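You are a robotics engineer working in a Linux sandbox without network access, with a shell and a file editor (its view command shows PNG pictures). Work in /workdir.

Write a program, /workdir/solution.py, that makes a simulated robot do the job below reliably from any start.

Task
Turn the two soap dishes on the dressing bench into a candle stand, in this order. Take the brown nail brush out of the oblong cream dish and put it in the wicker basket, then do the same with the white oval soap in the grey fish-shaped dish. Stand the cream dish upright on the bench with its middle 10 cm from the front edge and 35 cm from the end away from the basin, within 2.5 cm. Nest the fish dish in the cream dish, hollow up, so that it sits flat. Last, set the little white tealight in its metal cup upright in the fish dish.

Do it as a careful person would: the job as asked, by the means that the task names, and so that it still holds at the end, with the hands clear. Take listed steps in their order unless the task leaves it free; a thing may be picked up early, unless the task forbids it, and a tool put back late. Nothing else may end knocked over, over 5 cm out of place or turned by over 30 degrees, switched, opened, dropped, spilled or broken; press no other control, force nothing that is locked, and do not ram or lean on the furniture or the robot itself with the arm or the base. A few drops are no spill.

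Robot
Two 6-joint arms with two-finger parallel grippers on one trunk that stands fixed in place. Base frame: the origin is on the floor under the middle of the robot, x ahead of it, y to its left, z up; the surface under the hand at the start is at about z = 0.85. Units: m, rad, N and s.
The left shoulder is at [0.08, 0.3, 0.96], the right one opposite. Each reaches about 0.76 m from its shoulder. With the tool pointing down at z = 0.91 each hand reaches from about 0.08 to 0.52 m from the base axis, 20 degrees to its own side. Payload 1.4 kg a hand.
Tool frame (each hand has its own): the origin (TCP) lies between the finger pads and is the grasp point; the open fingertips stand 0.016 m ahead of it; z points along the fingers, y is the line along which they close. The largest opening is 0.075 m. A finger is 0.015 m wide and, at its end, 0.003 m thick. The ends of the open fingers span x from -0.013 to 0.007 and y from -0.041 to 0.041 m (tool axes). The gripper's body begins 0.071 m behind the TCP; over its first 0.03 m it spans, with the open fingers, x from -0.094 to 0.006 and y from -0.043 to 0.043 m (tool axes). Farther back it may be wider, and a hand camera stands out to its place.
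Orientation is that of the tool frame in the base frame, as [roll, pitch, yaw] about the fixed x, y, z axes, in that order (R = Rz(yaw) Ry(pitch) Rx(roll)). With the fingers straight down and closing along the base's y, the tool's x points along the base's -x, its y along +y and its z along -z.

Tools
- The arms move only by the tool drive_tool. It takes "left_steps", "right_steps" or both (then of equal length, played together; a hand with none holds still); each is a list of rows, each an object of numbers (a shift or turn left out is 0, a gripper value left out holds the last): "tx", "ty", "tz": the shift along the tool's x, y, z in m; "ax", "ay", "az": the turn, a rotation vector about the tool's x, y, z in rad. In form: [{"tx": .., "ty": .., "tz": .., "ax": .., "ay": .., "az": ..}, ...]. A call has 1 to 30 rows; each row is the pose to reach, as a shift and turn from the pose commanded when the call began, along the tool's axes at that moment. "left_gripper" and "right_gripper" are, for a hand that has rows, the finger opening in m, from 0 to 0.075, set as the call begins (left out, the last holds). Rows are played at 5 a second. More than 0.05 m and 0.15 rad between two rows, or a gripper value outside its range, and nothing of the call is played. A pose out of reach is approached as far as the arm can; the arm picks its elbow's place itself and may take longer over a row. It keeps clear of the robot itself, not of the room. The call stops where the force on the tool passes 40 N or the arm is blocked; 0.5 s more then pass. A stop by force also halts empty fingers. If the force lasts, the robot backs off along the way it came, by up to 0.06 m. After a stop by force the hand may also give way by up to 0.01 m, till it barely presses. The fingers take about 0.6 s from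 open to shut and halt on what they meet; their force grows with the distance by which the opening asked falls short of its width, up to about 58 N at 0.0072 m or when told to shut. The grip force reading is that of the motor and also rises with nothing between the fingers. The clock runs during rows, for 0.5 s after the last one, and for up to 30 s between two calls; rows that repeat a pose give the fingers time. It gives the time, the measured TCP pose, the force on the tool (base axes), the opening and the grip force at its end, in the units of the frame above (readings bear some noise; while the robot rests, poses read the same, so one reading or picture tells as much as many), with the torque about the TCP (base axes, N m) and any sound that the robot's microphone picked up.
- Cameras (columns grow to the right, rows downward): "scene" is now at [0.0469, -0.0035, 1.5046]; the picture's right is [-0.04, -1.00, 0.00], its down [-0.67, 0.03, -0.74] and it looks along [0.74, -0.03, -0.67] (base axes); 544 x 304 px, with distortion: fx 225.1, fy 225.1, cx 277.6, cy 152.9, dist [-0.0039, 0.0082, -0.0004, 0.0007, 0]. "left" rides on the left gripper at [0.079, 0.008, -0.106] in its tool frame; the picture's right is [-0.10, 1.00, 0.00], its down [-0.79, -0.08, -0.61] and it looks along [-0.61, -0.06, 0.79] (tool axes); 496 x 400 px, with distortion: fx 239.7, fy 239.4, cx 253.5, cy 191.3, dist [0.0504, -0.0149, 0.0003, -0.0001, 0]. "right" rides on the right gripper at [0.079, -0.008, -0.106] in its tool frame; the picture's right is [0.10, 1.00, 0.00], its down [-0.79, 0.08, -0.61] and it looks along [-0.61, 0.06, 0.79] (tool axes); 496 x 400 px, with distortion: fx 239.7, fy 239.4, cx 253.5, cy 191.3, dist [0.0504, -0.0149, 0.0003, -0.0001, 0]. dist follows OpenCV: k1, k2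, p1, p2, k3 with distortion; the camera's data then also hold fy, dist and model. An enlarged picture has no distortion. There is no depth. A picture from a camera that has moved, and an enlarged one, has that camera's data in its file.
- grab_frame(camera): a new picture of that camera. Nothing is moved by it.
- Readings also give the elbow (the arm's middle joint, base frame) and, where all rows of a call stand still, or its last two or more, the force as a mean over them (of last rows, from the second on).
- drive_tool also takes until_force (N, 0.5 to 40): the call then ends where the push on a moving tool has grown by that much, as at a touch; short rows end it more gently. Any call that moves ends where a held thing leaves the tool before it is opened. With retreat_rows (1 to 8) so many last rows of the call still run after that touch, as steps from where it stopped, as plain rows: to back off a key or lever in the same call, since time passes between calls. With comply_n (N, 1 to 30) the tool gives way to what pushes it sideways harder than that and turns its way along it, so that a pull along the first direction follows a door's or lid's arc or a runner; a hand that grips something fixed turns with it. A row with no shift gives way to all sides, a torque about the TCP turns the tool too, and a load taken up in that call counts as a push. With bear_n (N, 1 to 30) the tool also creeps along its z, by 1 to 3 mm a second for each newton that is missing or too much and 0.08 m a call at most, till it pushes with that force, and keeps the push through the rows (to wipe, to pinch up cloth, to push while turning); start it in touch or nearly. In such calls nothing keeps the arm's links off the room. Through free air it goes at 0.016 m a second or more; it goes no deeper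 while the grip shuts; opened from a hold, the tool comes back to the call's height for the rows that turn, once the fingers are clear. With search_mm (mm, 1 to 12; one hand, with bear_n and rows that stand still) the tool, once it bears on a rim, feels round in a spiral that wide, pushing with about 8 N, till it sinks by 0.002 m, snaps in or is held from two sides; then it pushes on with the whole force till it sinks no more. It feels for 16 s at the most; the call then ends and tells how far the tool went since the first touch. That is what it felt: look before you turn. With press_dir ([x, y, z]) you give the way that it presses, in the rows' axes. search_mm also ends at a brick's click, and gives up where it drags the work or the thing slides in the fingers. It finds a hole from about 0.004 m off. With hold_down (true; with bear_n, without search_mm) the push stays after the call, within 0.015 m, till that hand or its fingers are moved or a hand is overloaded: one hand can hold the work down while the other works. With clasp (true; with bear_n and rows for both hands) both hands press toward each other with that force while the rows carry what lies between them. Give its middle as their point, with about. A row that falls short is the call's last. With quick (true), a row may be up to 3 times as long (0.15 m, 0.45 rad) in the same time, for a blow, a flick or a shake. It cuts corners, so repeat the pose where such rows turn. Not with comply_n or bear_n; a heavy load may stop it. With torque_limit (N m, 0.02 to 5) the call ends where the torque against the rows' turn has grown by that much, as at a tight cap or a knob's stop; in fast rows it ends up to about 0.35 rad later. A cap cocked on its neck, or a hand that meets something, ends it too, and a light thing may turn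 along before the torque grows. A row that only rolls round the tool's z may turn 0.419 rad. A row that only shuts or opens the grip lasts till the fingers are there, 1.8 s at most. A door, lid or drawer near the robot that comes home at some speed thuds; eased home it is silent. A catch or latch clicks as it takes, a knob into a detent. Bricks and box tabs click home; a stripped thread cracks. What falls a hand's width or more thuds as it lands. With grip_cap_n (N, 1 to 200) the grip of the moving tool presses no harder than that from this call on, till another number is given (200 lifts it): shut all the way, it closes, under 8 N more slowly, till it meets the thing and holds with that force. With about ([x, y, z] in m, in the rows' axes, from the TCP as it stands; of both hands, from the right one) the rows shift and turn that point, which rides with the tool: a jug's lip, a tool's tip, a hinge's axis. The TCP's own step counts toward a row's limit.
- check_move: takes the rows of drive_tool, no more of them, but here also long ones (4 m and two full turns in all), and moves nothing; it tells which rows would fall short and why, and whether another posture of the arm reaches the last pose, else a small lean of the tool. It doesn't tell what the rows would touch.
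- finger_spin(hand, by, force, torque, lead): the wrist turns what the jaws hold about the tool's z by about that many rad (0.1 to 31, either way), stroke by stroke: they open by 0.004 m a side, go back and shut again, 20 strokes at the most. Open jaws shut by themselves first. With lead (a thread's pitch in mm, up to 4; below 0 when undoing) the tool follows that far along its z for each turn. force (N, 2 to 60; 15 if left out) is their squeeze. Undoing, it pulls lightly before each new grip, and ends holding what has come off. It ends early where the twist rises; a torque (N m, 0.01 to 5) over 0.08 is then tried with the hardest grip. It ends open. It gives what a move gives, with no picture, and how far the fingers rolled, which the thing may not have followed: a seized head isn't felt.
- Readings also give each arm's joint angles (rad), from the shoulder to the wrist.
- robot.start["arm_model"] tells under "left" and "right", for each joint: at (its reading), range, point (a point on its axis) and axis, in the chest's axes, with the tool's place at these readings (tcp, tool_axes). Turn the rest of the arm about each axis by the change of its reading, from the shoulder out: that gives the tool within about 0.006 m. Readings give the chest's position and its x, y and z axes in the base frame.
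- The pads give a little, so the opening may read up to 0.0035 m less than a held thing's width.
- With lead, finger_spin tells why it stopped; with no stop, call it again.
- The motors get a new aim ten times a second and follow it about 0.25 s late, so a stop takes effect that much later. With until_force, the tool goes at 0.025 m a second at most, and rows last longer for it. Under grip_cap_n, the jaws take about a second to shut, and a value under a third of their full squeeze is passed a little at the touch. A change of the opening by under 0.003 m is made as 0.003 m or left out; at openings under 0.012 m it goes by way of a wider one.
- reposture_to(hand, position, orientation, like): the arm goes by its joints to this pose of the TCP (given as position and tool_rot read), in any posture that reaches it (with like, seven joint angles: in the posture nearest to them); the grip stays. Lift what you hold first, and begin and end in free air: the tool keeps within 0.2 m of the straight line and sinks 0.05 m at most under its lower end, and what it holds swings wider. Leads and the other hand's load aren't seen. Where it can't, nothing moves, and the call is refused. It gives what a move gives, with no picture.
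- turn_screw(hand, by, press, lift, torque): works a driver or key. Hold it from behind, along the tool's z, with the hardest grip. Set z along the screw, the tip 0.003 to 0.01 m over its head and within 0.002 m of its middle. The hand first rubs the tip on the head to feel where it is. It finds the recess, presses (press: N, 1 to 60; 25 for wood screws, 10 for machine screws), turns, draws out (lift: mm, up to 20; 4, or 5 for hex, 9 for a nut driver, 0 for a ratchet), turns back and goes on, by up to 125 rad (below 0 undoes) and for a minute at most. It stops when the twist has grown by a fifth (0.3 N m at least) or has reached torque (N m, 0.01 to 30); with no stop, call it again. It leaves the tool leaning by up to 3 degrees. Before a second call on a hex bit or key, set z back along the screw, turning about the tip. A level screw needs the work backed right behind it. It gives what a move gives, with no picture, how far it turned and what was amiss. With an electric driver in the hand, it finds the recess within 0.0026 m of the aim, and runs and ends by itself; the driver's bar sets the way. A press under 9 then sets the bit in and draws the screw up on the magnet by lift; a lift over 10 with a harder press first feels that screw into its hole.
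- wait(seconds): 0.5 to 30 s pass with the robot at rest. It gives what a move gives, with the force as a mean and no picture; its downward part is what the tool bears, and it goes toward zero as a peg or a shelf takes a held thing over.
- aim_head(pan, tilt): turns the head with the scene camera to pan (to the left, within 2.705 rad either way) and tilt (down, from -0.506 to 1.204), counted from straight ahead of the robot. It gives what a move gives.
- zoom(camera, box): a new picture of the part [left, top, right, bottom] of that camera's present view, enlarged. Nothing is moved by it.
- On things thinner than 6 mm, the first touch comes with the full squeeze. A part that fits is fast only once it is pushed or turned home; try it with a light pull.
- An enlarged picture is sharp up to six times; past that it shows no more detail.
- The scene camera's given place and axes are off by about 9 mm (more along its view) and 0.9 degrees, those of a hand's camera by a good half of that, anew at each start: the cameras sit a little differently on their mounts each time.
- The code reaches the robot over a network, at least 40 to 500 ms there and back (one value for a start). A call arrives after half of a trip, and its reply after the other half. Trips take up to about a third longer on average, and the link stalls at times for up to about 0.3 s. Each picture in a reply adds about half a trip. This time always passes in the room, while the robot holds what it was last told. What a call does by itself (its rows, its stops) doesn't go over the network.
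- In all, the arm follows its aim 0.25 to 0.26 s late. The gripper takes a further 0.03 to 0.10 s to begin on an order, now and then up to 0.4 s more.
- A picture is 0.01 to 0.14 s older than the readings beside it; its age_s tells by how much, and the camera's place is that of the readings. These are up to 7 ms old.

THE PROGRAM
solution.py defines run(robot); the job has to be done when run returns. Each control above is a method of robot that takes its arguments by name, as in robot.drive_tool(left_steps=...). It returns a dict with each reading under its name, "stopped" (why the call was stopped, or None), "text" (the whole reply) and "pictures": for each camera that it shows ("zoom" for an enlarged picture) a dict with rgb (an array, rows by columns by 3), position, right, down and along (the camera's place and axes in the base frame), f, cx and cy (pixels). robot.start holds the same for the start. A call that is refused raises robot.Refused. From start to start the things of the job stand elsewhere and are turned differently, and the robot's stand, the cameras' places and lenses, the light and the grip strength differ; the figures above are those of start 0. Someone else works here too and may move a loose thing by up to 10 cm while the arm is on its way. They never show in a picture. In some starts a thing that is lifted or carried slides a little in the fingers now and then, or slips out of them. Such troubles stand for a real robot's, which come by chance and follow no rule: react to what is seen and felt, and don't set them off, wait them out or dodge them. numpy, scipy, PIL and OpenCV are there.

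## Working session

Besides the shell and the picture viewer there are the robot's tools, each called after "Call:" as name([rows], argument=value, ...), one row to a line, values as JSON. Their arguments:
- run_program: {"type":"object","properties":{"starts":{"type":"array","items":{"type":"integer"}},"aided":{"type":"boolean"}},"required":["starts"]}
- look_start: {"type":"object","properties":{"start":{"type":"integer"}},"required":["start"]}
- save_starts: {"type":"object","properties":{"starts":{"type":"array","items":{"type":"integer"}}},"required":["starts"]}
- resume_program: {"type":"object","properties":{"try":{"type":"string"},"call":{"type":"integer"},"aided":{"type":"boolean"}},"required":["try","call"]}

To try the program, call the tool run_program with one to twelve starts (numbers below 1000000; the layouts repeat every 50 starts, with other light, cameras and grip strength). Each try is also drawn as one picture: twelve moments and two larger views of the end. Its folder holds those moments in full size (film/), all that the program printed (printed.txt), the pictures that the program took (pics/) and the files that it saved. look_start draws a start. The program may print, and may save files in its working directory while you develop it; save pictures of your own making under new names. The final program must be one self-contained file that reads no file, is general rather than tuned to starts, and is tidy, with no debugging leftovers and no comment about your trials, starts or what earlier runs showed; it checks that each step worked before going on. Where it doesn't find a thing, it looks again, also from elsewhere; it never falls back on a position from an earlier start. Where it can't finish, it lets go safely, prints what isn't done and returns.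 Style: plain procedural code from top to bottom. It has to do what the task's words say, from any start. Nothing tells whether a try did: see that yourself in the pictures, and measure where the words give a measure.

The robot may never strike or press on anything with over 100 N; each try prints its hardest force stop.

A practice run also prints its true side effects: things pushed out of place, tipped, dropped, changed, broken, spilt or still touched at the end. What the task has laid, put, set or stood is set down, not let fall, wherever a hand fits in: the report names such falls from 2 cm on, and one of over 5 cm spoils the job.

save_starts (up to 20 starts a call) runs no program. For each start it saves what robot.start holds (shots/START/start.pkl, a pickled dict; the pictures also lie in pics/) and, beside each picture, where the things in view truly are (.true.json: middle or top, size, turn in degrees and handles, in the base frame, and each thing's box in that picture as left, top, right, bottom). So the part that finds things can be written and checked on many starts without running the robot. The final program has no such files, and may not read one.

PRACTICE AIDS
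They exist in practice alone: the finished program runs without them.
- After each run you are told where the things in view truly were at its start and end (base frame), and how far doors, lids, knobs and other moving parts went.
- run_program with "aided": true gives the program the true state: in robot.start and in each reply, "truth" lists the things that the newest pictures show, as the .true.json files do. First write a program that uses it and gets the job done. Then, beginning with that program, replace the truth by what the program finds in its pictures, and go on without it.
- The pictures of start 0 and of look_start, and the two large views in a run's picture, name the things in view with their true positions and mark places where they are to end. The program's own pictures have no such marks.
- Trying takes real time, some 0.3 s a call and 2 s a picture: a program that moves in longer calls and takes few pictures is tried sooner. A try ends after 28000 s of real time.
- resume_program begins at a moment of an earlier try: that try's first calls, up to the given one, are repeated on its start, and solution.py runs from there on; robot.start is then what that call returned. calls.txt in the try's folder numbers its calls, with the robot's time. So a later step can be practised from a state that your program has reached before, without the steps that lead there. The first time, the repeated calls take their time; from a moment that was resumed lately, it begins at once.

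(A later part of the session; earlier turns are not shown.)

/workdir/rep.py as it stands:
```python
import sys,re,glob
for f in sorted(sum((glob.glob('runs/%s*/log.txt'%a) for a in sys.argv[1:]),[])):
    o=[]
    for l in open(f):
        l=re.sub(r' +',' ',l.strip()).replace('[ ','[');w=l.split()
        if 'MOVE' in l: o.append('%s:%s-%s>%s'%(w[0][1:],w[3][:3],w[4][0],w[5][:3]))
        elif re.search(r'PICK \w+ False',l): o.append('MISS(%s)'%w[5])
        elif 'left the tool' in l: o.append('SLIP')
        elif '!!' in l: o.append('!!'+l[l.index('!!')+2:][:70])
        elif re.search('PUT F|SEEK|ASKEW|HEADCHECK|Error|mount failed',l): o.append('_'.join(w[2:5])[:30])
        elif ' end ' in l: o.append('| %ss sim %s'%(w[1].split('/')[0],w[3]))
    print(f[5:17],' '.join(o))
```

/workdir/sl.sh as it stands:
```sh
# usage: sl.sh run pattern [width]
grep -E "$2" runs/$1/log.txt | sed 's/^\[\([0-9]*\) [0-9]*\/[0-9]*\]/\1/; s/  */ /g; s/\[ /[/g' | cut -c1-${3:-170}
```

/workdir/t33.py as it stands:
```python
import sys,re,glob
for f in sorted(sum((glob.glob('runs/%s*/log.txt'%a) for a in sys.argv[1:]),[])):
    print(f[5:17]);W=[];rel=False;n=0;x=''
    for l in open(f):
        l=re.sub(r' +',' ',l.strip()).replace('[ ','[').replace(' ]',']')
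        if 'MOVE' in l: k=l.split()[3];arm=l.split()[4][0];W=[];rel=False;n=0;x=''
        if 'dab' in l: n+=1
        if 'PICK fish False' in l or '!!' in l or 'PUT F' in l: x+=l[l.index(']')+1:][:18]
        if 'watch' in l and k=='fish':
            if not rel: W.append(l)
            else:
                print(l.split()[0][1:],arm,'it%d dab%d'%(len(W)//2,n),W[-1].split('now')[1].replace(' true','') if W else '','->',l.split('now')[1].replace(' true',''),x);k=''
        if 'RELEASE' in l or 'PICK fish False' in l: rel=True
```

```bash
cd /workdir; python3 rep.py 036; python3 t33.py 036 | grep -v '^036' | cut -c1-150
```

```text
036_start402 9:bru-l>bas 42:soa-l>bas 74:cre-r>ben 99:fis-l>cre 167:tea-r>fis | 379s sim 643s
036_start404 9:bru-l>bas 44:soa-l>bas 76:cre-r>ben 101:fis-l>cre 160:tea-r>fis | 370s sim 653s
036_start405 9:bru-l>bas 41:soa-l>bas SLIP PUT_FAILED_0.0066 64:soa-l>bas 98:cre-r>ben 124:fis-l>cre SLIP PUT_FAILED_0.0 150:fis-l>cre 202:tea-r>fis | 515s sim 828s
036_start406 9:bru-r>bas 39:soa-l>bas 72:cre-r>ben 97:fis-l>cre 150:tea-r>fis | 404s sim 655s
036_start410 9:bru-l>bas 40:soa-l>bas 70:cre-r>ben 95:fis-l>cre ASKEW_cream_False 140:tea-r>fis | 346s sim 584s
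036_start411 9:bru-l>bas 44:soa-l>bas 76:cre-r>ben 100:fis-l>cre 138:tea-r>fis | 332s sim 562s
036_start413 9:bru-l>bas 45:soa-l>bas 77:cre-r>ben 104:fis-l>cre 144:fis-l>cre 206:tea-r>fis | 433s sim 740s
036_start417 9:bru-l>bas 42:soa-l>bas 73:cre-r>ben 98:fis-l>cre 137:tea-r>fis | 360s sim 595s
036_start418 9:bru-l>bas 41:soa-l>bas 75:cre-r>ben 102:fis-l>cre 177:tea-r>fis | 422s sim 714s
036_start419 9:bru-l>bas 40:soa-l>bas 73:cre-r>ben 98:fis-l>cre 153:tea-r>fis | 349s sim 592s
036_start420 9:bru-r>bas 39:soa-l>bas 74:cre-r>ben 102:fis-l>cre 158:tea-r>fis | 380s sim 643s
036_start424 9:bru-l>bas 43:soa-l>bas 76:cre-r>ben 100:fis-l>cre 147:tea-r>fis | 326s sim 551s
167 l it5 dab7  [0.5 0.8 17.3] [-0.3 0.3 -0.5] [0. 0. 18.] t2 y0.0 ->  [-0.4 0.4 14.5] [-0.7 0.2 -0.8] [0. 0. 15.] t2 y0.0 
160 l it4 dab0  [0.1 -1.7 18.] [1.3 0.3 1.] [-1. -3. 19.] t0 y0.0 ->  [-1.1 -2.4 14.5] [-0.4 1.1 -0.6] [0. -3. 15.] t1 y0.0 
202 l it2 dab0  [0.6 0.1 17.7] [0.3 -0. 1.1] [0. 0. 18.] t1 y0.0 ->  [-1.3 -0. 14.5] [0.4 1.5 -0.1] [0. 0. 15.] t1 y0.0 
150 l it3 dab5  [0.5 1.2 15.7] [0.5 0.3 -1.2] [1. 1. 16.] t1 y-1.0 ->  [-0.8 0.6 14.6] [-0.1 0.9 -2.1] [1. 1. 15.] t1 y-1.0 
140 l it2 dab1  [0.5 -0.4 15.8] [-0.4 -0.3 0.1] [0. 0. 16.] t1 y0.0 ->  [0.3 -0.3 14.4] [-0.3 -0.1 -0.] [0. 0. 15.] t2 y0.0 
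138 l it1 dab0  [0.5 0.3 17.2] [0.7 -0.6 0.9] [0. 0. 17.] t1 y1.0 ->  [-0.9 -0.6 14.3] [-0.3 0.7 0.1] [0. 0. 15.] t1 y1.0 
144 l it1 dab0  [0.3 -0.7 16.2] [1.2 0. 1.] [0. -2. 17.] t0 y-1.0 ->  [0.4 -1.1 15.] [3.5 -0.2 -1.5] [0. -2. 15.] t2 y-1.0 
206 l it5 dab2  [0. -0.3 18.7] [0.7 -0.3 1.1] [-1. -1. 20.] t0 y0.0 ->  [-0.1 -0.9 14.8] [0. 0.5 0.3] [0. -1. 15.] t1 y1.0 
137 l it2 dab1  [0.4 -0. 17.8] [0.7 0.1 0.7] [0. -1. 18.] t1 y-1.0 ->  [-1.4 -1.1 14.5] [0.3 1.5 -1.1] [0. -1. 15.] t1 y-1.0 
177 l it7 dab3  [0.7 0.2 15.5] [0.2 -0. -0.2] [0. 0. 16.] t1 y0.0 ->  [-0.8 0.2 14.4] [0.1 1. -0.4] [0. 0. 15.] t1 y0.0 
153 l it5 dab0  [0.6 -0.4 15.7] [0.3 -0.4 -0.5] [1. 0. 16.] t1 y0.0 ->  [-1.4 -0.4 14.5] [0.5 1.6 -0.8] [0. -1. 15.] t1 y-1.0 
158 l it4 dab4  [0.5 1.4 15.9] [0.8 0.5 -0.9] [0. 1. 16.] t1 y-1.0 ->  [-0.1 0.9 14.3] [0.1 0.1 -1.5] [0. 1. 15.] t1 y-1.0 
147 l it2 dab0  [0.6 -0.6 16.9] [1.1 -0.6 0.8] [0. -2. 18.] t1 y0.0 ->  [0.3 -1.1 14.8] [1. -0.4 -0.1] [1. -1. 15.] t1 y0.0 
```

View /workdir/runs/036_start405/film.png

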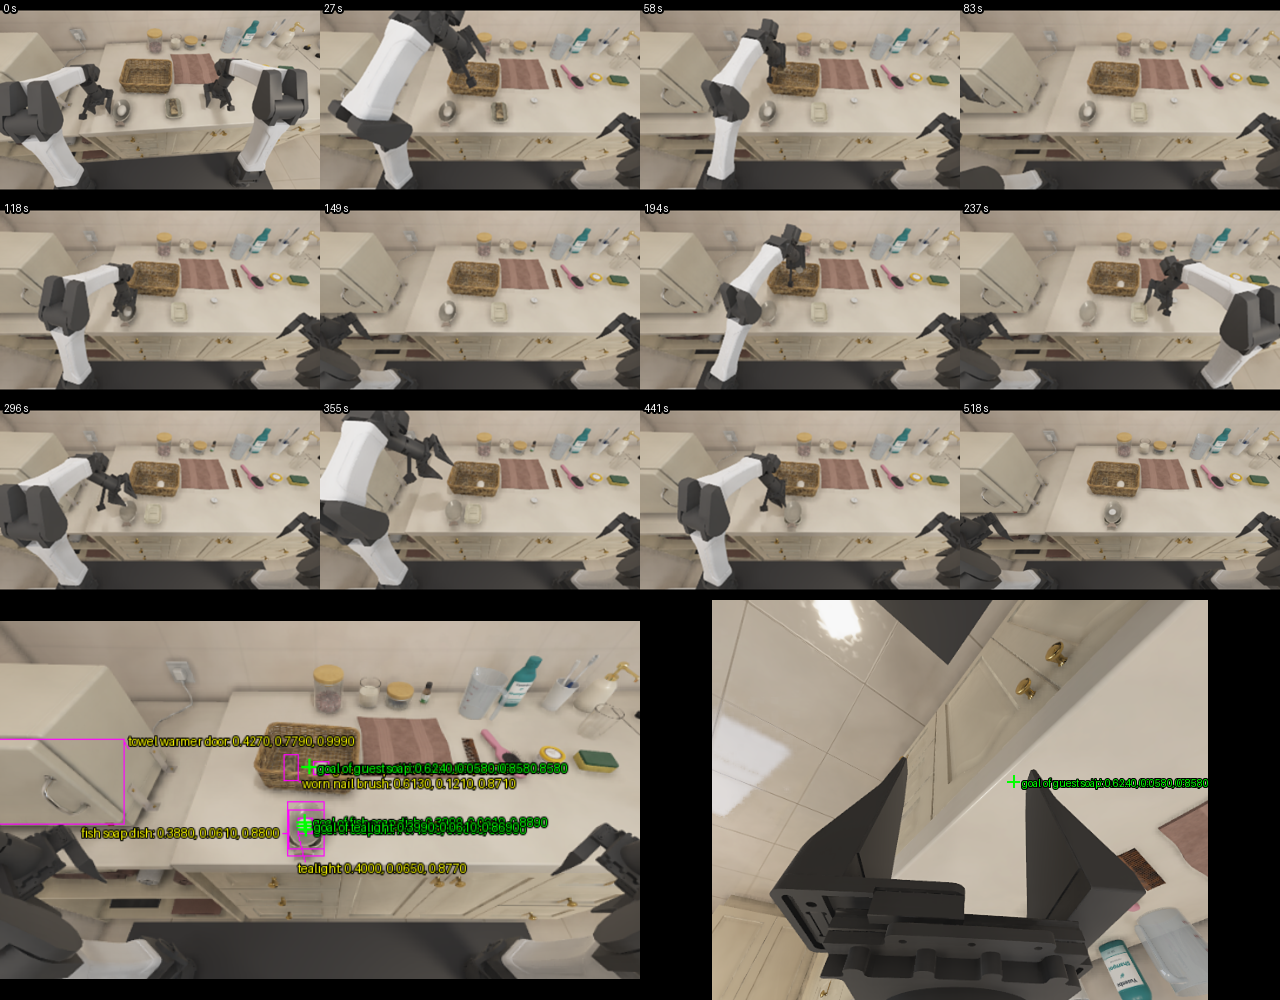

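```bash
cd /workdir; cp final.py old/final_036.py; sh sl.sh 036_start410 'ASKEW|find|look' 170 | sed -n '14,30p'; cat runs/036_start405/printed.txt | head
```

```text
102 look left tcp (459.3 249.4 917.0 y-179 l160.0) corr [-0.1 -1.1 -0.9 0.4 -0.2 -0.4] bas 0.64/1 fis 0.76/0 cre 0.47/1
107 ASKEW cream False 0.41 
107 find cream False 0.33 
107 look left tcp (454.8 242.2 892.3 y-179 l160.0) corr [0.5 1.3 0. 0.2 -0.2 0.1] bas 0.70/0 cre 0.42/0
110 look left tcp (446.6 98.6 929.8 y-180 l161.5) corr [-0.3 -0.6 -0.8 0. -0.1 0. ] bas 0.46/0 tea 0.93/1 cre 0.59/1
113 look right tcp (437.6 -103.4 996.0 y-93 l138.1) corr [0.6 0.1 0.2 1. -0.3 -0.2] bas 0.77/1 ben 0.83/0 cre 0.49/1
117 look left tcp (450.0 98.0 902.0 y180 l159.6) corr [-0.1 -0.2 -0.7 -0.1 -0.1 -0.1] bas 0.42/0 cre 0.54/0
142 look right tcp (516.5 -245.1 921.2 y-171 l152.3) corr [1.4 2.3 -1.8 0.2 0.1 0.2] bas 0.65/1 tea 0.90/0
146 look right tcp (487.1 -251.6 898.9 y-174 l153.4) corr [0.2 1.7 1. -0.2 0. -0. ] bas 0.78/0 tea 0.82/1
151 look right tcp (483.5 -254.9 875.5 y-174 l154.5) corr [0.8 -0.5 0.9 -0.1 -0.2 -0.2] bas 0.65/0
154 look right tcp (449.3 42.9 912.7 y-98 l154.7) corr [-0.1 -3.1 -2.6 -0.1 0.5 -0.3] bas 0.71/1 ben 0.84/0 cre 0.82/1 fis 0.74/1
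```

Call:
run_program(starts=[425,426,427,428,429,431,432,433,434,435,436,438], aided=true)

```text
start 425: the program ran to its end; ended at 360 s after 181 calls; force stops 0; side effects: none; picture: runs/037_start425/film.png
truly, at the start (base frame, m): worn nail brush middle [0.46, -0.13, 0.876], turned 180.0 degrees; guest basket top [0.65, 0.01, 0.858], turned -90.0 degrees; guest soap middle [0.46, 0.15, 0.871], turned -180.0 degrees; soap dish middle [0.46, -0.13, 0.862], turned 180.0 degrees; fish soap dish middle [0.449, 0.15, 0.865], turned 180.0 degrees; soap dish top [0.46, -0.13, 0.86], turned 180.0 degrees; tealight middle [0.557, -0.29, 0.858], turned 169.0 degrees; spa dish top [0.46, 0.15, 0.854], turned 180.0 degrees; towel warmer switch middle [0.478, 0.58, 0.834], turned to -7.0 degrees (shut -7.0, open 7.0); bench top left drawer middle [0.574, 0.121, 0.634], slid to 0.0 (shut 0.0, open 0.43); guest basket middle [0.65, 0.01, 0.9], turned -90.0 degrees; face cloth middle [0.789, -0.316, 0.853], its own corners [[0.947, -0.161, 0.853], [0.645, -0.158, 0.853], [0.637, -0.462, 0.853], [0.939, -0.464, 0.853]], 100% lying open; comb middle [0.74, -0.54, 0.852], turned 174.0 degrees; linen cupboard left door middle [0.384, -0.255, 0.449], turned to 0.0 degrees (shut 0.0, open 100.0); towel warmer door middle [0.477, 0.729, 0.999], turned to 0.0 degrees (shut 0.0, open 110.0)
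truly, at the end (base frame, m): worn nail brush middle [0.661, 0.021, 0.871], turned 154.0 degrees; guest basket top [0.65, 0.01, 0.858], turned -90.0 degrees; guest soap middle [0.69, 0.086, 0.875], turned 99.0 degrees; soap dish middle [0.451, 0.009, 0.862], turned 178.0 degrees; dressing bench top top [0.74, -0.41, 0.85], turned -180.0 degrees; fish soap dish middle [0.441, 0.01, 0.88], turned 177.0 degrees; soap dish top [0.451, 0.009, 0.86], turned 178.0 degrees; tealight middle [0.454, 0.013, 0.877], turned -101.0 degrees; spa dish top [0.452, 0.009, 0.869], turned 177.0 degrees; towel warmer switch middle [0.478, 0.58, 0.834], turned to -7.0 degrees (shut -7.0, open 7.0); towel warmer door middle [0.477, 0.729, 0.999], turned to 0.0 degrees (shut 0.0, open 110.0)
truly, parts that move: towel warmer switch turns from -7 (shut) to 7 (open) degrees: -7 at the start, -7 to -7 on the way, -7 at the end; bench top left drawer slides from 0 (shut) to 430 (open) mm: 0 at the start, 0 to 0 on the way, 0 at the end; linen cupboard left door turns from 0 (shut) to 100 (open) degrees: 0 at the start, 0 to 0 on the way, 0 at the end; towel warmer door turns from 0 (shut) to 110 (open) degrees: 0 at the start, 0 to 0 on the way, 0 at the end

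start 426: the program ran to its end; ended at 485 s after 240 calls; force stops 0; side effects: none; picture: runs/037_start426/film.png
truly, at the start (base frame, m): worn nail brush middle [0.41, -0.03, 0.876], turned 180.0 degrees; guest basket top [0.6, 0.11, 0.858], turned -90.0 degrees; guest soap middle [0.41, 0.25, 0.871], turned -180.0 degrees; soap dish middle [0.41, -0.03, 0.862], turned 180.0 degrees; dressing bench top top [0.69, -0.31, 0.85], turned -180.0 degrees; fish soap dish middle [0.399, 0.25, 0.865], turned 180.0 degrees; soap dish top [0.41, -0.03, 0.86], turned 180.0 degrees; tealight middle [0.444, -0.13, 0.858], turned -45.0 degrees; spa dish top [0.41, 0.25, 0.854], turned 180.0 degrees; guest basket middle [0.6, 0.11, 0.9], turned -90.0 degrees; bench top left drawer middle [0.524, 0.221, 0.634], slid to 0.0 (shut 0.0, open 0.43); face cloth middle [0.739, -0.216, 0.853], its own corners [[0.897, -0.061, 0.853], [0.595, -0.058, 0.853], [0.587, -0.362, 0.853], [0.889, -0.364, 0.853]], 100% lying open; hairbrush middle [0.7, -0.541, 0.87], turned -168.0 degrees
truly, at the end (base frame, m): worn nail brush middle [0.599, 0.177, 0.871], turned -180.0 degrees; guest basket top [0.6, 0.11, 0.858], turned -90.0 degrees; guest soap middle [0.58, 0.065, 0.875], turned 171.0 degrees; soap dish middle [0.4, 0.108, 0.862], turned 178.0 degrees; dressing bench top top [0.69, -0.31, 0.85], turned -180.0 degrees; fish soap dish middle [0.389, 0.107, 0.88], turned 178.0 degrees; soap dish top [0.4, 0.108, 0.86], turned 178.0 degrees; tealight middle [0.401, 0.105, 0.878], turned -89.0 degrees; spa dish top [0.4, 0.107, 0.869], turned 178.0 degrees; towel warmer door middle [0.427, 0.829, 0.999], turned to 0.0 degrees (shut 0.0, open 110.0)
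truly, parts that move: bench top left drawer slides from 0 (shut) to 430 (open) mm: 0 at the start, 0 to 0 on the way, 0 at the end; towel warmer door turns from 0 (shut) to 110 (open) degrees: 0 at the start, 0 to 0 on the way, 0 at the end; towel warmer switch turns from -7 (shut) to 7 (open) degrees: -7 at the start, -7 to -7 on the way, -7 at the end; linen cupboard left door turns from 0 (shut) to 100 (open) degrees: 0 at the start, 0 to 0 on the way, 0 at the end

start 427: the program ran to its end; ended at 351 s after 172 calls; force stops 0; side effects: none; picture: runs/037_start427/film.png
truly, at the start (base frame, m): worn nail brush middle [0.41, -0.08, 0.876], turned 180.0 degrees; guest basket top [0.6, 0.06, 0.858], turned -90.0 degrees; guest soap middle [0.41, 0.2, 0.871], turned -180.0 degrees; soap dish middle [0.41, -0.08, 0.862], turned 180.0 degrees; dressing bench top top [0.69, -0.36, 0.85], turned -180.0 degrees; fish soap dish middle [0.399, 0.2, 0.865], turned 180.0 degrees; soap dish top [0.41, -0.08, 0.86], turned 180.0 degrees; tealight middle [0.485, -0.307, 0.858], turned -45.0 degrees; spa dish top [0.41, 0.2, 0.854], turned 180.0 degrees; bench top left drawer middle [0.524, 0.171, 0.634], slid to 0.0 (shut 0.0, open 0.43); guest basket middle [0.6, 0.06, 0.9], turned -90.0 degrees; face cloth middle [0.739, -0.266, 0.853], its own corners [[0.897, -0.111, 0.853], [0.595, -0.108, 0.853], [0.587, -0.412, 0.853], [0.889, -0.414, 0.853]], 100% lying open; comb middle [0.69, -0.49, 0.852], turned 174.0 degrees; hairbrush middle [0.7, -0.591, 0.87], turned -168.0 degrees
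truly, at the end (base frame, m): worn nail brush middle [0.586, 0.123, 0.871], turned -180.0 degrees; guest basket top [0.6, 0.06, 0.858], turned -90.0 degrees; guest soap middle [0.581, 0.017, 0.875], turned -179.0 degrees; soap dish middle [0.399, 0.059, 0.862], turned 178.0 degrees; dressing bench top top [0.69, -0.36, 0.85], turned -180.0 degrees; fish soap dish middle [0.389, 0.057, 0.879], turned 178.0 degrees; soap dish top [0.399, 0.059, 0.86], turned 178.0 degrees; tealight middle [0.398, 0.062, 0.877], turned 48.0 degrees; spa dish top [0.399, 0.057, 0.869], turned 178.0 degrees; towel warmer door middle [0.427, 0.779, 0.999], turned to 0.0 degrees (shut 0.0, open 110.0)
truly, parts that move: bench top left drawer slides from 0 (shut) to 430 (open) mm: 0 at the start, 0 to 0 on the way, 0 at the end; towel warmer door turns from 0 (shut) to 110 (open) degrees: 0 at the start, 0 to 0 on the way, 0 at the end; towel warmer switch turns from -7 (shut) to 7 (open) degrees: -7 at the start, -7 to -7 on the way, -7 at the end; linen cupboard left door turns from 0 (shut) to 100 (open) degrees: 0 at the start, 0 to 0 on the way, 0 at the end

start 428: the program ran to its end; ended at 364 s after 163 calls; force stops 0; side effects: none; picture: runs/037_start428/film.png
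truly, at the start (base frame, m): worn nail brush middle [0.46, -0.13, 0.876], turned 180.0 degrees; guest basket top [0.662, 0.023, 0.858], turned -88.0 degrees; guest soap middle [0.46, 0.15, 0.871], turned -180.0 degrees; soap dish middle [0.46, -0.13, 0.862], turned 180.0 degrees; dressing bench top top [0.74, -0.41, 0.85], turned -180.0 degrees; fish soap dish middle [0.449, 0.15, 0.865], turned 180.0 degrees; soap dish top [0.46, -0.13, 0.86], turned 180.0 degrees; tealight middle [0.46, -0.336, 0.858], turned -130.0 degrees; spa dish top [0.46, 0.15, 0.854], turned 180.0 degrees; bench top left drawer middle [0.574, 0.121, 0.634], slid to 0.0 (shut 0.0, open 0.43); guest basket middle [0.662, 0.023, 0.9], turned -88.0 degrees; face cloth middle [0.789, -0.316, 0.853], its own corners [[0.947, -0.161, 0.853], [0.645, -0.158, 0.853], [0.637, -0.462, 0.853], [0.939, -0.464, 0.853]], 100% lying open; comb middle [0.74, -0.54, 0.852], turned 174.0 degrees; linen cupboard left door middle [0.384, -0.255, 0.449], turned to 0.0 degrees (shut 0.0, open 100.0); towel warmer door middle [0.477, 0.729, 0.999], turned to 0.0 degrees (shut 0.0, open 110.0)
truly, at the end (base frame, m): worn nail brush middle [0.644, 0.078, 0.871], turned 177.0 degrees; guest basket top [0.662, 0.023, 0.858], turned -88.0 degrees; guest soap middle [0.712, -0.02, 0.875], turned 105.0 degrees; soap dish middle [0.449, 0.01, 0.862], turned 179.0 degrees; dressing bench top top [0.74, -0.41, 0.85], turned -180.0 degrees; fish soap dish middle [0.438, 0.008, 0.879], turned 178.0 degrees; soap dish top [0.449, 0.01, 0.86], turned 179.0 degrees; tealight middle [0.448, 0.011, 0.877], turned -39.0 degrees; spa dish top [0.449, 0.007, 0.869], turned 178.0 degrees; towel warmer switch middle [0.478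, 0.58, 0.834], turned to -7.0 degrees (shut -7.0, open 7.0); towel warmer door middle [0.477, 0.729, 0.999], turned to 0.0 degrees (shut 0.0, open 110.0)
truly, parts that move: bench top left drawer slides from 0 (shut) to 430 (open) mm: 0 at the start, 0 to 0 on the way, 0 at the end; linen cupboard left door turns from 0 (shut) to 100 (open) degrees: 0 at the start, 0 to 0 on the way, 0 at the end; towel warmer door turns from 0 (shut) to 110 (open) degrees: 0 at the start, 0 to 0 on the way, 0 at the end; towel warmer switch turns from -7 (shut) to 7 (open) degrees: -7 at the start, -7 to -7 on the way, -7 at the end

start 429: the program ran to its end; ended at 395 s after 202 calls; force stops 0; side effects: none; picture: runs/037_start429/film.png
truly, at the start (base frame, m): worn nail brush middle [0.46, -0.08, 0.876], turned 180.0 degrees; guest basket top [0.65, 0.06, 0.858], turned -90.0 degrees; guest soap middle [0.46, 0.2, 0.871], turned -180.0 degrees; soap dish middle [0.46, -0.08, 0.862], turned 180.0 degrees; dressing bench top top [0.74, -0.36, 0.85], turned -180.0 degrees; fish soap dish middle [0.449, 0.2, 0.865], turned 180.0 degrees; soap dish top [0.46, -0.08, 0.86], turned 180.0 degrees; tealight middle [0.528, -0.242, 0.858], turned 105.0 degrees; spa dish top [0.46, 0.2, 0.854], turned 180.0 degrees; bench top left drawer middle [0.574, 0.171, 0.634], slid to 0.0 (shut 0.0, open 0.43); guest basket middle [0.65, 0.06, 0.9], turned -90.0 degrees; comb middle [0.74, -0.49, 0.852], turned 174.0 degrees; face cloth middle [0.789, -0.266, 0.853], its own corners [[0.947, -0.111, 0.853], [0.645, -0.108, 0.853], [0.637, -0.412, 0.853], [0.939, -0.414, 0.853]], 100% lying open; hairbrush middle [0.75, -0.591, 0.87], turned -168.0 degrees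; linen cupboard left door middle [0.384, -0.205, 0.449], turned to 0.0 degrees (shut 0.0, open 100.0)
truly, at the end (base frame, m): worn nail brush middle [0.633, 0.114, 0.871], turned -180.0 degrees; guest basket top [0.65, 0.06, 0.858], turned -90.0 degrees; guest soap middle [0.692, 0.023, 0.875], turned 109.0 degrees; soap dish middle [0.448, 0.059, 0.862], turned 179.0 degrees; dressing bench top top [0.74, -0.36, 0.85], turned -180.0 degrees; fish soap dish middle [0.438, 0.06, 0.88], turned 178.0 degrees; soap dish top [0.448, 0.059, 0.86], turned 179.0 degrees; tealight middle [0.448, 0.062, 0.877], turned -173.0 degrees; spa dish top [0.449, 0.059, 0.869], turned 178.0 degrees; towel warmer switch middle [0.478, 0.63, 0.834], turned to -7.0 degrees (shut -7.0, open 7.0); towel warmer door middle [0.477, 0.779, 0.999], turned to 0.0 degrees (shut 0.0, open 110.0)
truly, parts that move: bench top left drawer slides from 0 (shut) to 430 (open) mm: 0 at the start, 0 to 0 on the way, 0 at the end; linen cupboard left door turns from 0 (shut) to 100 (open) degrees: 0 at the start, 0 to 0 on the way, 0 at the end; towel warmer door turns from 0 (shut) to 110 (open) degrees: 0 at the start, 0 to 0 on the way, 0 at the end; towel warmer switch turns from -7 (shut) to 7 (open) degrees: -7 at the start, -7 to -7 on the way, -7 at the end

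start 431: the program ran to its end; ended at 400 s after 183 calls; force stops 0; side effects: none; picture: runs/037_start431/film.png
truly, at the start (base frame, m): worn nail brush middle [0.46, -0.13, 0.876], turned 180.0 degrees; guest basket top [0.673, 0.029, 0.858], turned 84.0 degrees; guest soap middle [0.46, 0.15, 0.871], turned -180.0 degrees; soap dish middle [0.46, -0.13, 0.862], turned 180.0 degrees; fish soap dish middle [0.449, 0.15, 0.865], turned 180.0 degrees; soap dish top [0.46, -0.13, 0.86], turned 180.0 degrees; tealight middle [0.474, -0.301, 0.858], turned -90.0 degrees; spa dish top [0.46, 0.15, 0.854], turned 180.0 degrees; bench top left drawer middle [0.574, 0.121, 0.634], slid to 0.0 (shut 0.0, open 0.43); guest basket middle [0.673, 0.029, 0.9], turned 84.0 degrees; face cloth middle [0.789, -0.316, 0.853], its own corners [[0.947, -0.161, 0.853], [0.645, -0.158, 0.853], [0.637, -0.462, 0.853], [0.939, -0.464, 0.853]], 100% lying open; comb middle [0.74, -0.54, 0.852], turned 174.0 degrees; linen cupboard left door middle [0.384, -0.255, 0.449], turned to 0.0 degrees (shut 0.0, open 100.0)
truly, at the end (base frame, m): worn nail brush middle [0.684, 0.046, 0.871], turned 128.0 degrees; guest basket top [0.673, 0.029, 0.858], turned 84.0 degrees; guest soap middle [0.681, -0.045, 0.875], turned -173.0 degrees; soap dish middle [0.451, 0.013, 0.862], turned 178.0 degrees; dressing bench top top [0.74, -0.41, 0.85], turned -180.0 degrees; fish soap dish middle [0.44, 0.011, 0.88], turned 178.0 degrees; soap dish top [0.451, 0.013, 0.86], turned 178.0 degrees; tealight middle [0.451, 0.013, 0.877], turned -3.0 degrees; spa dish top [0.451, 0.01, 0.869], turned 178.0 degrees; towel warmer door middle [0.477, 0.729, 0.999], turned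 to 0.0 degrees (shut 0.0, open 110.0)
truly, parts that move: bench top left drawer slides from 0 (shut) to 430 (open) mm: 0 at the start, 0 to 0 on the way, 0 at the end; linen cupboard left door turns from 0 (shut) to 100 (open) degrees: 0 at the start, 0 to 0 on the way, 0 at the end; towel warmer door turns from 0 (shut) to 110 (open) degrees: 0 at the start, 0 to 0 on the way, 0 at the end; towel warmer switch turns from -7 (shut) to 7 (open) degrees: -7 at the start, -7 to -7 on the way, -7 at the end

start 432: the program ran to its end; ended at 432 s after 224 calls; force stops 0; side effects: none; picture: runs/037_start432/film.png
truly, at the start (base frame, m): worn nail brush middle [0.46, -0.13, 0.876], turned 180.0 degrees; guest basket top [0.675, 0.111, 0.858], turned -95.0 degrees; guest soap middle [0.46, 0.15, 0.871], turned -180.0 degrees; soap dish middle [0.46, -0.13, 0.862], turned 180.0 degrees; fish soap dish middle [0.449, 0.15, 0.865], turned 180.0 degrees; soap dish top [0.46, -0.13, 0.86], turned 180.0 degrees; tealight middle [0.581, -0.343, 0.858], turned -121.0 degrees; spa dish top [0.46, 0.15, 0.854], turned 180.0 degrees; guest basket middle [0.675, 0.111, 0.9], turned -95.0 degrees; bench top left drawer middle [0.574, 0.121, 0.634], slid to 0.0 (shut 0.0, open 0.43); face cloth middle [0.789, -0.316, 0.853], its own corners [[0.947, -0.161, 0.853], [0.645, -0.158, 0.853], [0.637, -0.462, 0.853], [0.939, -0.464, 0.853]], 100% lying open; comb middle [0.74, -0.54, 0.852], turned 174.0 degrees; linen cupboard left door middle [0.384, -0.255, 0.449], turned to 0.0 degrees (shut 0.0, open 100.0)
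truly, at the end (base frame, m): worn nail brush middle [0.668, 0.177, 0.871], turned 175.0 degrees; guest basket top [0.675, 0.111, 0.858], turned -94.0 degrees; guest soap middle [0.659, 0.043, 0.875], turned -172.0 degrees; soap dish middle [0.451, 0.013, 0.862], turned 178.0 degrees; dressing bench top top [0.74, -0.41, 0.85], turned -180.0 degrees; fish soap dish middle [0.44, 0.011, 0.88], turned 179.0 degrees; soap dish top [0.451, 0.013, 0.86], turned 178.0 degrees; tealight middle [0.449, 0.012, 0.877], turned -30.0 degrees; spa dish top [0.451, 0.01, 0.869], turned 179.0 degrees; towel warmer door middle [0.477, 0.729, 0.999], turned to 0.0 degrees (shut 0.0, open 110.0)
truly, parts that move: bench top left drawer slides from 0 (shut) to 430 (open) mm: 0 at the start, 0 to 0 on the way, 0 at the end; linen cupboard left door turns from 0 (shut) to 100 (open) degrees: 0 at the start, 0 to 0 on the way, 0 at the end; towel warmer door turns from 0 (shut) to 110 (open) degrees: 0 at the start, 0 to 0 on the way, 0 at the end; towel warmer switch turns from -7 (shut) to 7 (open) degrees: -7 at the start, -7 to -7 on the way, -7 at the end

start 433: the program ran to its end; ended at 392 s after 208 calls; force stops 0; side effects: none; picture: runs/037_start433/film.png
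truly, at the start (base frame, m): worn nail brush middle [0.46, -0.03, 0.876], turned 180.0 degrees; guest basket top [0.673, 0.107, 0.858], turned -86.0 degrees; guest soap middle [0.46, 0.25, 0.871], turned -180.0 degrees; soap dish middle [0.46, -0.03, 0.862], turned 180.0 degrees; dressing bench top top [0.74, -0.31, 0.85], turned -180.0 degrees; fish soap dish middle [0.449, 0.25, 0.865], turned 180.0 degrees; soap dish top [0.46, -0.03, 0.86], turned 180.0 degrees; tealight middle [0.526, -0.194, 0.858], turned -96.0 degrees; spa dish top [0.46, 0.25, 0.854], turned 180.0 degrees; bench top left drawer middle [0.574, 0.221, 0.634], slid to 0.0 (shut 0.0, open 0.43); face cloth middle [0.789, -0.216, 0.853], its own corners [[0.947, -0.061, 0.853], [0.645, -0.058, 0.853], [0.637, -0.362, 0.853], [0.939, -0.364, 0.853]], 100% lying open; hairbrush middle [0.75, -0.541, 0.87], turned -168.0 degrees; guest basket middle [0.673, 0.107, 0.9], turned -86.0 degrees
truly, at the end (base frame, m): worn nail brush middle [0.653, 0.174, 0.871], turned -173.0 degrees; guest basket top [0.673, 0.107, 0.858], turned -86.0 degrees; guest soap middle [0.668, 0.068, 0.875], turned -159.0 degrees; soap dish middle [0.447, 0.112, 0.862], turned -179.0 degrees; dressing bench top top [0.74, -0.31, 0.85], turned -180.0 degrees; fish soap dish middle [0.437, 0.112, 0.88], turned -178.0 degrees; soap dish top [0.447, 0.112, 0.86], turned -179.0 degrees; tealight middle [0.448, 0.115, 0.877], turned -17.0 degrees; spa dish top [0.447, 0.113, 0.869], turned -178.0 degrees; towel warmer switch middle [0.478, 0.68, 0.834], turned to -7.0 degrees (shut -7.0, open 7.0)
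truly, parts that move: bench top left drawer slides from 0 (shut) to 430 (open) mm: 0 at the start, 0 to 0 on the way, 0 at the end; towel warmer switch turns from -7 (shut) to 7 (open) degrees: -7 at the start, -7 to -7 on the way, -7 at the end; towel warmer door turns from 0 (shut) to 110 (open) degrees: 0 at the start, 0 to 0 on the way, 0 at the end; linen cupboard left door turns from 0 (shut) to 100 (open) degrees: 0 at the start, 0 to 0 on the way, 0 at the end

start 434: the program ran to its end; ended at 343 s after 181 calls; force stops 0; side effects: none; picture: runs/037_start434/film.png
truly, at the start (base frame, m): worn nail brush middle [0.41, -0.03, 0.876], turned 180.0 degrees; guest basket top [0.6, 0.11, 0.858], turned -90.0 degrees; guest soap middle [0.41, 0.25, 0.871], turned -180.0 degrees; soap dish middle [0.41, -0.03, 0.862], turned 180.0 degrees; dressing bench top top [0.69, -0.31, 0.85], turned -180.0 degrees; fish soap dish middle [0.399, 0.25, 0.865], turned 180.0 degrees; soap dish top [0.41, -0.03, 0.86], turned 180.0 degrees; tealight middle [0.542, -0.207, 0.858], turned -142.0 degrees; spa dish top [0.41, 0.25, 0.854], turned 180.0 degrees; guest basket middle [0.6, 0.11, 0.9], turned -90.0 degrees; bench top left drawer middle [0.524, 0.221, 0.634], slid to 0.0 (shut 0.0, open 0.43); face cloth middle [0.739, -0.216, 0.853], its own corners [[0.897, -0.061, 0.853], [0.595, -0.058, 0.853], [0.587, -0.362, 0.853], [0.889, -0.364, 0.853]], 100% lying open; hairbrush middle [0.7, -0.541, 0.87], turned -168.0 degrees
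truly, at the end (base frame, m): worn nail brush middle [0.591, 0.172, 0.871], turned -177.0 degrees; guest basket top [0.6, 0.11, 0.858], turned -90.0 degrees; guest soap middle [0.572, 0.063, 0.875], turned -177.0 degrees; soap dish middle [0.4, 0.109, 0.862], turned 178.0 degrees; dressing bench top top [0.69, -0.31, 0.85], turned -180.0 degrees; fish soap dish middle [0.389, 0.107, 0.88], turned 178.0 degrees; soap dish top [0.4, 0.109, 0.86], turned 178.0 degrees; tealight middle [0.399, 0.107, 0.877], turned -65.0 degrees; spa dish top [0.4, 0.106, 0.869], turned 178.0 degrees; towel warmer switch middle [0.428, 0.68, 0.834], turned to -7.0 degrees (shut -7.0, open 7.0); towel warmer door middle [0.427, 0.829, 0.999], turned to 0.0 degrees (shut 0.0, open 110.0)
truly, parts that move: bench top left drawer slides from 0 (shut) to 430 (open) mm: 0 at the start, 0 to 0 on the way, 0 at the end; towel warmer door turns from 0 (shut) to 110 (open) degrees: 0 at the start, 0 to 0 on the way, 0 at the end; towel warmer switch turns from -7 (shut) to 7 (open) degrees: -7 at the start, -7 to -7 on the way, -7 at the end; linen cupboard left door turns from 0 (shut) to 100 (open) degrees: 0 at the start, 0 to 0 on the way, 0 at the end

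start 435: the program ran to its end; ended at 429 s after 184 calls; force stops 0; side effects: none; picture: runs/037_start435/film.png
truly, at the start (base frame, m): worn nail brush middle [0.51, -0.03, 0.876], turned 180.0 degrees; guest basket top [0.7, 0.11, 0.858], turned -90.0 degrees; guest soap middle [0.51, 0.25, 0.871], turned -180.0 degrees; soap dish middle [0.51, -0.03, 0.862], turned 180.0 degrees; dressing bench top top [0.79, -0.31, 0.85], turned -180.0 degrees; fish soap dish middle [0.499, 0.25, 0.865], turned 180.0 degrees; soap dish top [0.51, -0.03, 0.86], turned 180.0 degrees; tealight middle [0.547, -0.174, 0.858], turned -87.0 degrees; spa dish top [0.51, 0.25, 0.854], turned 180.0 degrees; bench top left drawer middle [0.624, 0.221, 0.634], slid to 0.0 (shut 0.0, open 0.43); guest basket middle [0.7, 0.11, 0.9], turned -90.0 degrees; comb middle [0.79, -0.44, 0.852], turned 174.0 degrees
truly, at the end (base frame, m): worn nail brush middle [0.685, 0.153, 0.871], turned 176.0 degrees; guest basket top [0.7, 0.11, 0.858], turned -90.0 degrees; guest soap middle [0.753, 0.065, 0.875], turned 94.0 degrees; soap dish middle [0.498, 0.108, 0.862], turned -179.0 degrees; dressing bench top top [0.79, -0.31, 0.85], turned -180.0 degrees; fish soap dish middle [0.488, 0.108, 0.879], turned -178.0 degrees; soap dish top [0.498, 0.108, 0.86], turned -179.0 degrees; tealight middle [0.497, 0.111, 0.877], turned -22.0 degrees; spa dish top [0.499, 0.108, 0.869], turned -178.0 degrees; towel warmer switch middle [0.528, 0.68, 0.834], turned to -7.0 degrees (shut -7.0, open 7.0)
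truly, parts that move: bench top left drawer slides from 0 (shut) to 430 (open) mm: 0 at the start, 0 to 0 on the way, 0 at the end; towel warmer switch turns from -7 (shut) to 7 (open) degrees: -7 at the start, -7 to -7 on the way, -7 at the end; towel warmer door turns from 0 (shut) to 110 (open) degrees: 0 at the start, 0 to 0 on the way, 0 at the end; linen cupboard left door turns from 0 (shut) to 100 (open) degrees: 0 at the start, 0 to 0 on the way, 0 at the end

start 436: the program ran to its end; ended at 382 s after 202 calls; force stops 0; side effects: none; picture: runs/037_start436/film.png
truly, at the start (base frame, m): worn nail brush middle [0.46, -0.08, 0.876], turned 180.0 degrees; guest basket top [0.65, 0.06, 0.858], turned -90.0 degrees; guest soap middle [0.46, 0.2, 0.871], turned -180.0 degrees; soap dish middle [0.46, -0.08, 0.862], turned 180.0 degrees; dressing bench top top [0.74, -0.36, 0.85], turned -180.0 degrees; fish soap dish middle [0.449, 0.2, 0.865], turned 180.0 degrees; soap dish top [0.46, -0.08, 0.86], turned 180.0 degrees; tealight middle [0.47, -0.286, 0.858], turned -110.0 degrees; spa dish top [0.46, 0.2, 0.854], turned 180.0 degrees; bench top left drawer middle [0.574, 0.171, 0.634], slid to 0.0 (shut 0.0, open 0.43); guest basket middle [0.65, 0.06, 0.9], turned -90.0 degrees; comb middle [0.74, -0.49, 0.852], turned 174.0 degrees; face cloth middle [0.789, -0.266, 0.853], its own corners [[0.947, -0.111, 0.853], [0.645, -0.108, 0.853], [0.637, -0.412, 0.853], [0.939, -0.414, 0.853]], 100% lying open; hairbrush middle [0.75, -0.591, 0.87], turned -168.0 degrees; linen cupboard left door middle [0.384, -0.205, 0.449], turned to 0.0 degrees (shut 0.0, open 100.0)
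truly, at the end (base frame, m): worn nail brush middle [0.634, 0.117, 0.871], turned 175.0 degrees; guest basket top [0.65, 0.06, 0.858], turned -90.0 degrees; guest soap middle [0.636, 0.013, 0.875], turned -172.0 degrees; soap dish middle [0.449, 0.062, 0.862], turned 179.0 degrees; dressing bench top top [0.74, -0.36, 0.85], turned -180.0 degrees; fish soap dish middle [0.438, 0.064, 0.88], turned 178.0 degrees; soap dish top [0.449, 0.062, 0.86], turned 179.0 degrees; tealight middle [0.448, 0.065, 0.877], turned -27.0 degrees; spa dish top [0.449, 0.064, 0.869], turned 178.0 degrees; towel warmer switch middle [0.478, 0.63, 0.834], turned to -7.0 degrees (shut -7.0, open 7.0); towel warmer door middle [0.477, 0.779, 0.999], turned to 0.0 degrees (shut 0.0, open 110.0)
truly, parts that move: bench top left drawer slides from 0 (shut) to 430 (open) mm: 0 at the start, 0 to 0 on the way, 0 at the end; linen cupboard left door turns from 0 (shut) to 100 (open) degrees: 0 at the start, 0 to 0 on the way, 0 at the end; towel warmer door turns from 0 (shut) to 110 (open) degrees: 0 at the start, 0 to 0 on the way, 0 at the end; towel warmer switch turns from -7 (shut) to 7 (open) degrees: -7 at the start, -7 to -7 on the way, -7 at the end

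start 438: the program ran to its end; ended at 751 s after 291 calls; force stops 0; side effects: worn nail brush was let fall 4 cm into its place; picture: runs/037_start438/film.png
truly, at the start (base frame, m): worn nail brush middle [0.41, -0.13, 0.876], turned 180.0 degrees; guest basket top [0.632, -0.005, 0.858], turned -90.0 degrees; guest soap middle [0.41, 0.15, 0.871], turned -180.0 degrees; soap dish middle [0.41, -0.13, 0.862], turned 180.0 degrees; fish soap dish middle [0.399, 0.15, 0.865], turned 180.0 degrees; soap dish top [0.41, -0.13, 0.86], turned 180.0 degrees; tealight middle [0.43, -0.221, 0.858], turned -79.0 degrees; spa dish top [0.41, 0.15, 0.854], turned 180.0 degrees; bench top left drawer middle [0.524, 0.121, 0.634], slid to 0.0 (shut 0.0, open 0.43); face cloth middle [0.739, -0.316, 0.853], its own corners [[0.897, -0.161, 0.853], [0.595, -0.158, 0.853], [0.587, -0.462, 0.853], [0.889, -0.464, 0.853]], 100% lying open; guest basket middle [0.632, -0.005, 0.9], turned -90.0 degrees; comb middle [0.69, -0.54, 0.852], turned 174.0 degrees; linen cupboard left door middle [0.334, -0.255, 0.449], turned to 0.0 degrees (shut 0.0, open 100.0); towel warmer door middle [0.427, 0.729, 0.999], turned to 0.0 degrees (shut 0.0, open 110.0); hairbrush middle [0.7, -0.641, 0.87], turned -168.0 degrees
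truly, at the end (base frame, m): worn nail brush middle [0.416, -0.123, 0.882], turned -162.0 degrees; guest basket top [0.632, -0.005, 0.858], turned -90.0 degrees; guest soap middle [0.41, 0.15, 0.871], turned -180.0 degrees; soap dish middle [0.407, -0.106, 0.862], turned -173.0 degrees; dressing bench top top [0.69, -0.41, 0.85], turned -180.0 degrees; fish soap dish middle [0.399, 0.15, 0.865], turned 180.0 degrees; soap dish top [0.407, -0.106, 0.86], turned -173.0 degrees; tealight middle [0.43, -0.221, 0.858], turned -79.0 degrees; spa dish top [0.41, 0.15, 0.854], turned 180.0 degrees; towel warmer switch middle [0.428, 0.58, 0.834], turned to -7.0 degrees (shut -7.0, open 7.0); towel warmer door middle [0.427, 0.729, 0.999], turned to 0.0 degrees (shut 0.0, open 110.0)
truly, parts that move: bench top left drawer slides from 0 (shut) to 430 (open) mm: 0 at the start, 0 to 0 on the way, 0 at the end; linen cupboard left door turns from 0 (shut) to 100 (open) degrees: 0 at the start, 0 to 0 on the way, 0 at the end; towel warmer door turns from 0 (shut) to 110 (open) degrees: 0 at the start, 0 to 0 on the way, 0 at the end; towel warmer switch turns from -7 (shut) to 7 (open) degrees: -7 at the start, -7 to -7 on the way, -7 at the end
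Not done: put the nail brush in the basket
Not done: put the soap in the basket
Not done: stand the cream dish at its place
Not done: nest the fish dish flat in the cream dish
Not done: set the tealight in the fish dish
```

```bash
cd /workdir; python3 rep.py 037; python3 t33.py 037 | grep -v '^037' | sed 's/\] \[[^]]*\] \(\[[^]]*\]\) t/] \1 t/g' | cut -c1-150
```

```text
037_start425 9:bru-r>bas 40:soa-l>bas 74:cre-r>ben 99:fis-l>cre ASKEW_cream_False 154:tea-r>fis | 358s sim 648s
037_start426 9:bru-l>bas 46:soa-l>bas SLIP PUT_FAILED_0.0 70:soa-l>bas 101:cre-r>ben 130:fis-l>cre 187:tea-r>fis SLIP PUT_FAILED_0.0165 210:tea-l>fis | 484s sim 820s
037_start427 9:bru-l>bas 43:soa-l>bas 73:cre-r>ben 100:fis-l>cre 141:tea-r>fis | 350s sim 628s
037_start428 9:bru-l>bas 40:soa-l>bas 73:cre-r>ben 98:fis-l>cre 136:tea-r>fis | 362s sim 633s
037_start429 9:bru-l>bas 42:soa-l>bas 73:cre-r>ben 101:fis-l>cre 173:tea-r>fis | 394s sim 718s
037_start431 9:bru-r>bas HEADCHECK_True_[(np.float64(0. 43:soa-l>bas 77:cre-r>ben 102:fis-l>cre 155:tea-r>fis | 396s sim 681s
037_start432 9:bru-l>bas 40:soa-l>bas 76:cre-r>ben 101:fis-l>cre 141:fis-l>cre 196:tea-r>fis | 431s sim 757s
037_start433 9:bru-l>bas 41:soa-l>bas 75:cre-l>ben 109:fis-l>cre ASKEW_cream_False ASKEW_cream_False 169:tea-r>fis MISS(0.075) 180:tea-r>fis | 390s sim 718s
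037_start434 9:bru-l>bas 40:soa-l>bas 69:cre-r>ben 97:fis-l>cre 154:tea-r>fis | 342s sim 623s
037_start435 9:bru-l>bas 38:soa-l>bas 70:cre-l>ben 96:fis-l>cre 156:tea-r>fis | 425s sim 744s
037_start436 9:bru-l>bas 42:soa-l>bas 76:cre-r>ben 101:fis-l>cre 174:tea-r>fis | 380s sim 697s
037_start438 9:bru-r>bas SLIP PUT_FAILED_0.0 30:bru-r>bas MISS(0.0476) 48:bru-r>bas MISS(0.0479) 66:bru-l>bas MISS(0.0619) 96:bru-l>bas MISS(0.0619) 126:bru-r>bas MISS(0.0476) 144:bru-l>bas MISS(0.0619) 177:bru-r>bas MISS(0.0476) 195:bru-l>bas MISS(0.0619) 225:bru-r>bas MISS(0.0479) 243:bru-r>bas MISS(0.0476) 261:bru-l>bas MISS(0.0619) | 748s sim 1124s
154 l it3 dab3  [0.5 0.7 15.8] [0. 0. 16.] t1 y-1.0 ->  [-0.4 0.5 14.3] [1. 0. 15.] t1 y-1.0 
187 l it5 dab4  [0.6 -1.2 17.2] [0. -1. 18.] t1 y0.0 ->  [-0.8 -1.3 14.5] [0. -1. 15.] t1 y0.0 
141 l it1 dab0  [0.5 -1.7 18.6] [1. -2. 19.] t1 y0.0 ->  [-0.8 -2.4 14.4] [0. -2. 15.] t1 y0.0 
136 l it1 dab0  [0.3 -1.4 18.] [0. -3. 19.] t0 y-1.0 ->  [-0.5 -2.9 14.4] [0. -3. 15.] t3 y-1.0 
173 l it5 dab6  [0.6 0.7 16.] [0. 0. 17.] t1 y-1.0 ->  [-0.4 0.1 14.3] [1. 0. 15.] t1 y-1.0 
155 l it3 dab2  [0.1 -1. 16.] [0. -3. 17.] t1 y0.0 ->  [-0.9 -2.9 14.3] [0. -3. 15.] t1 y0.0 
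141 l it2 dab1  [0.2 -2.2 18.] [0. -4. 19.] t1 y-2.0 ->  [2.4 -2. 13.9] [4. -4. 13.] t8 y-1.0 
196 l it4 dab2  [0.3 -2.2 16.2] [0. -3. 17.] t1 y0.0 ->  [0.6 -2.2 14.4] [0. -3. 15.] t2 y1.0 
169 l it5 dab2  [0.6 0.8 15.3] [0. 1. 16.] t1 y1.0 ->  [-0.2 1.1 14.6] [0. 1. 15.] t1 y1.0 
154 l it4 dab0  [0.5 -2.3 17.4] [-1. -3. 18.] t1 y0.0 ->  [-1. -2.4 14.3] [0. -3. 15.] t1 y0.0 
156 l it4 dab8  [0.3 -0.4 15.8] [0. 0. 16.] t2 y1.0 ->  [-0.1 1.2 14.5] [1. 0. 15.] t2 y1.0 
174 l it5 dab7  [0.3 1.1 17.4] [0. 1. 18.] t1 y-1.0 ->  [-0.8 0.9 14.2] [0. 2. 15.] t1 y-1.0 
```

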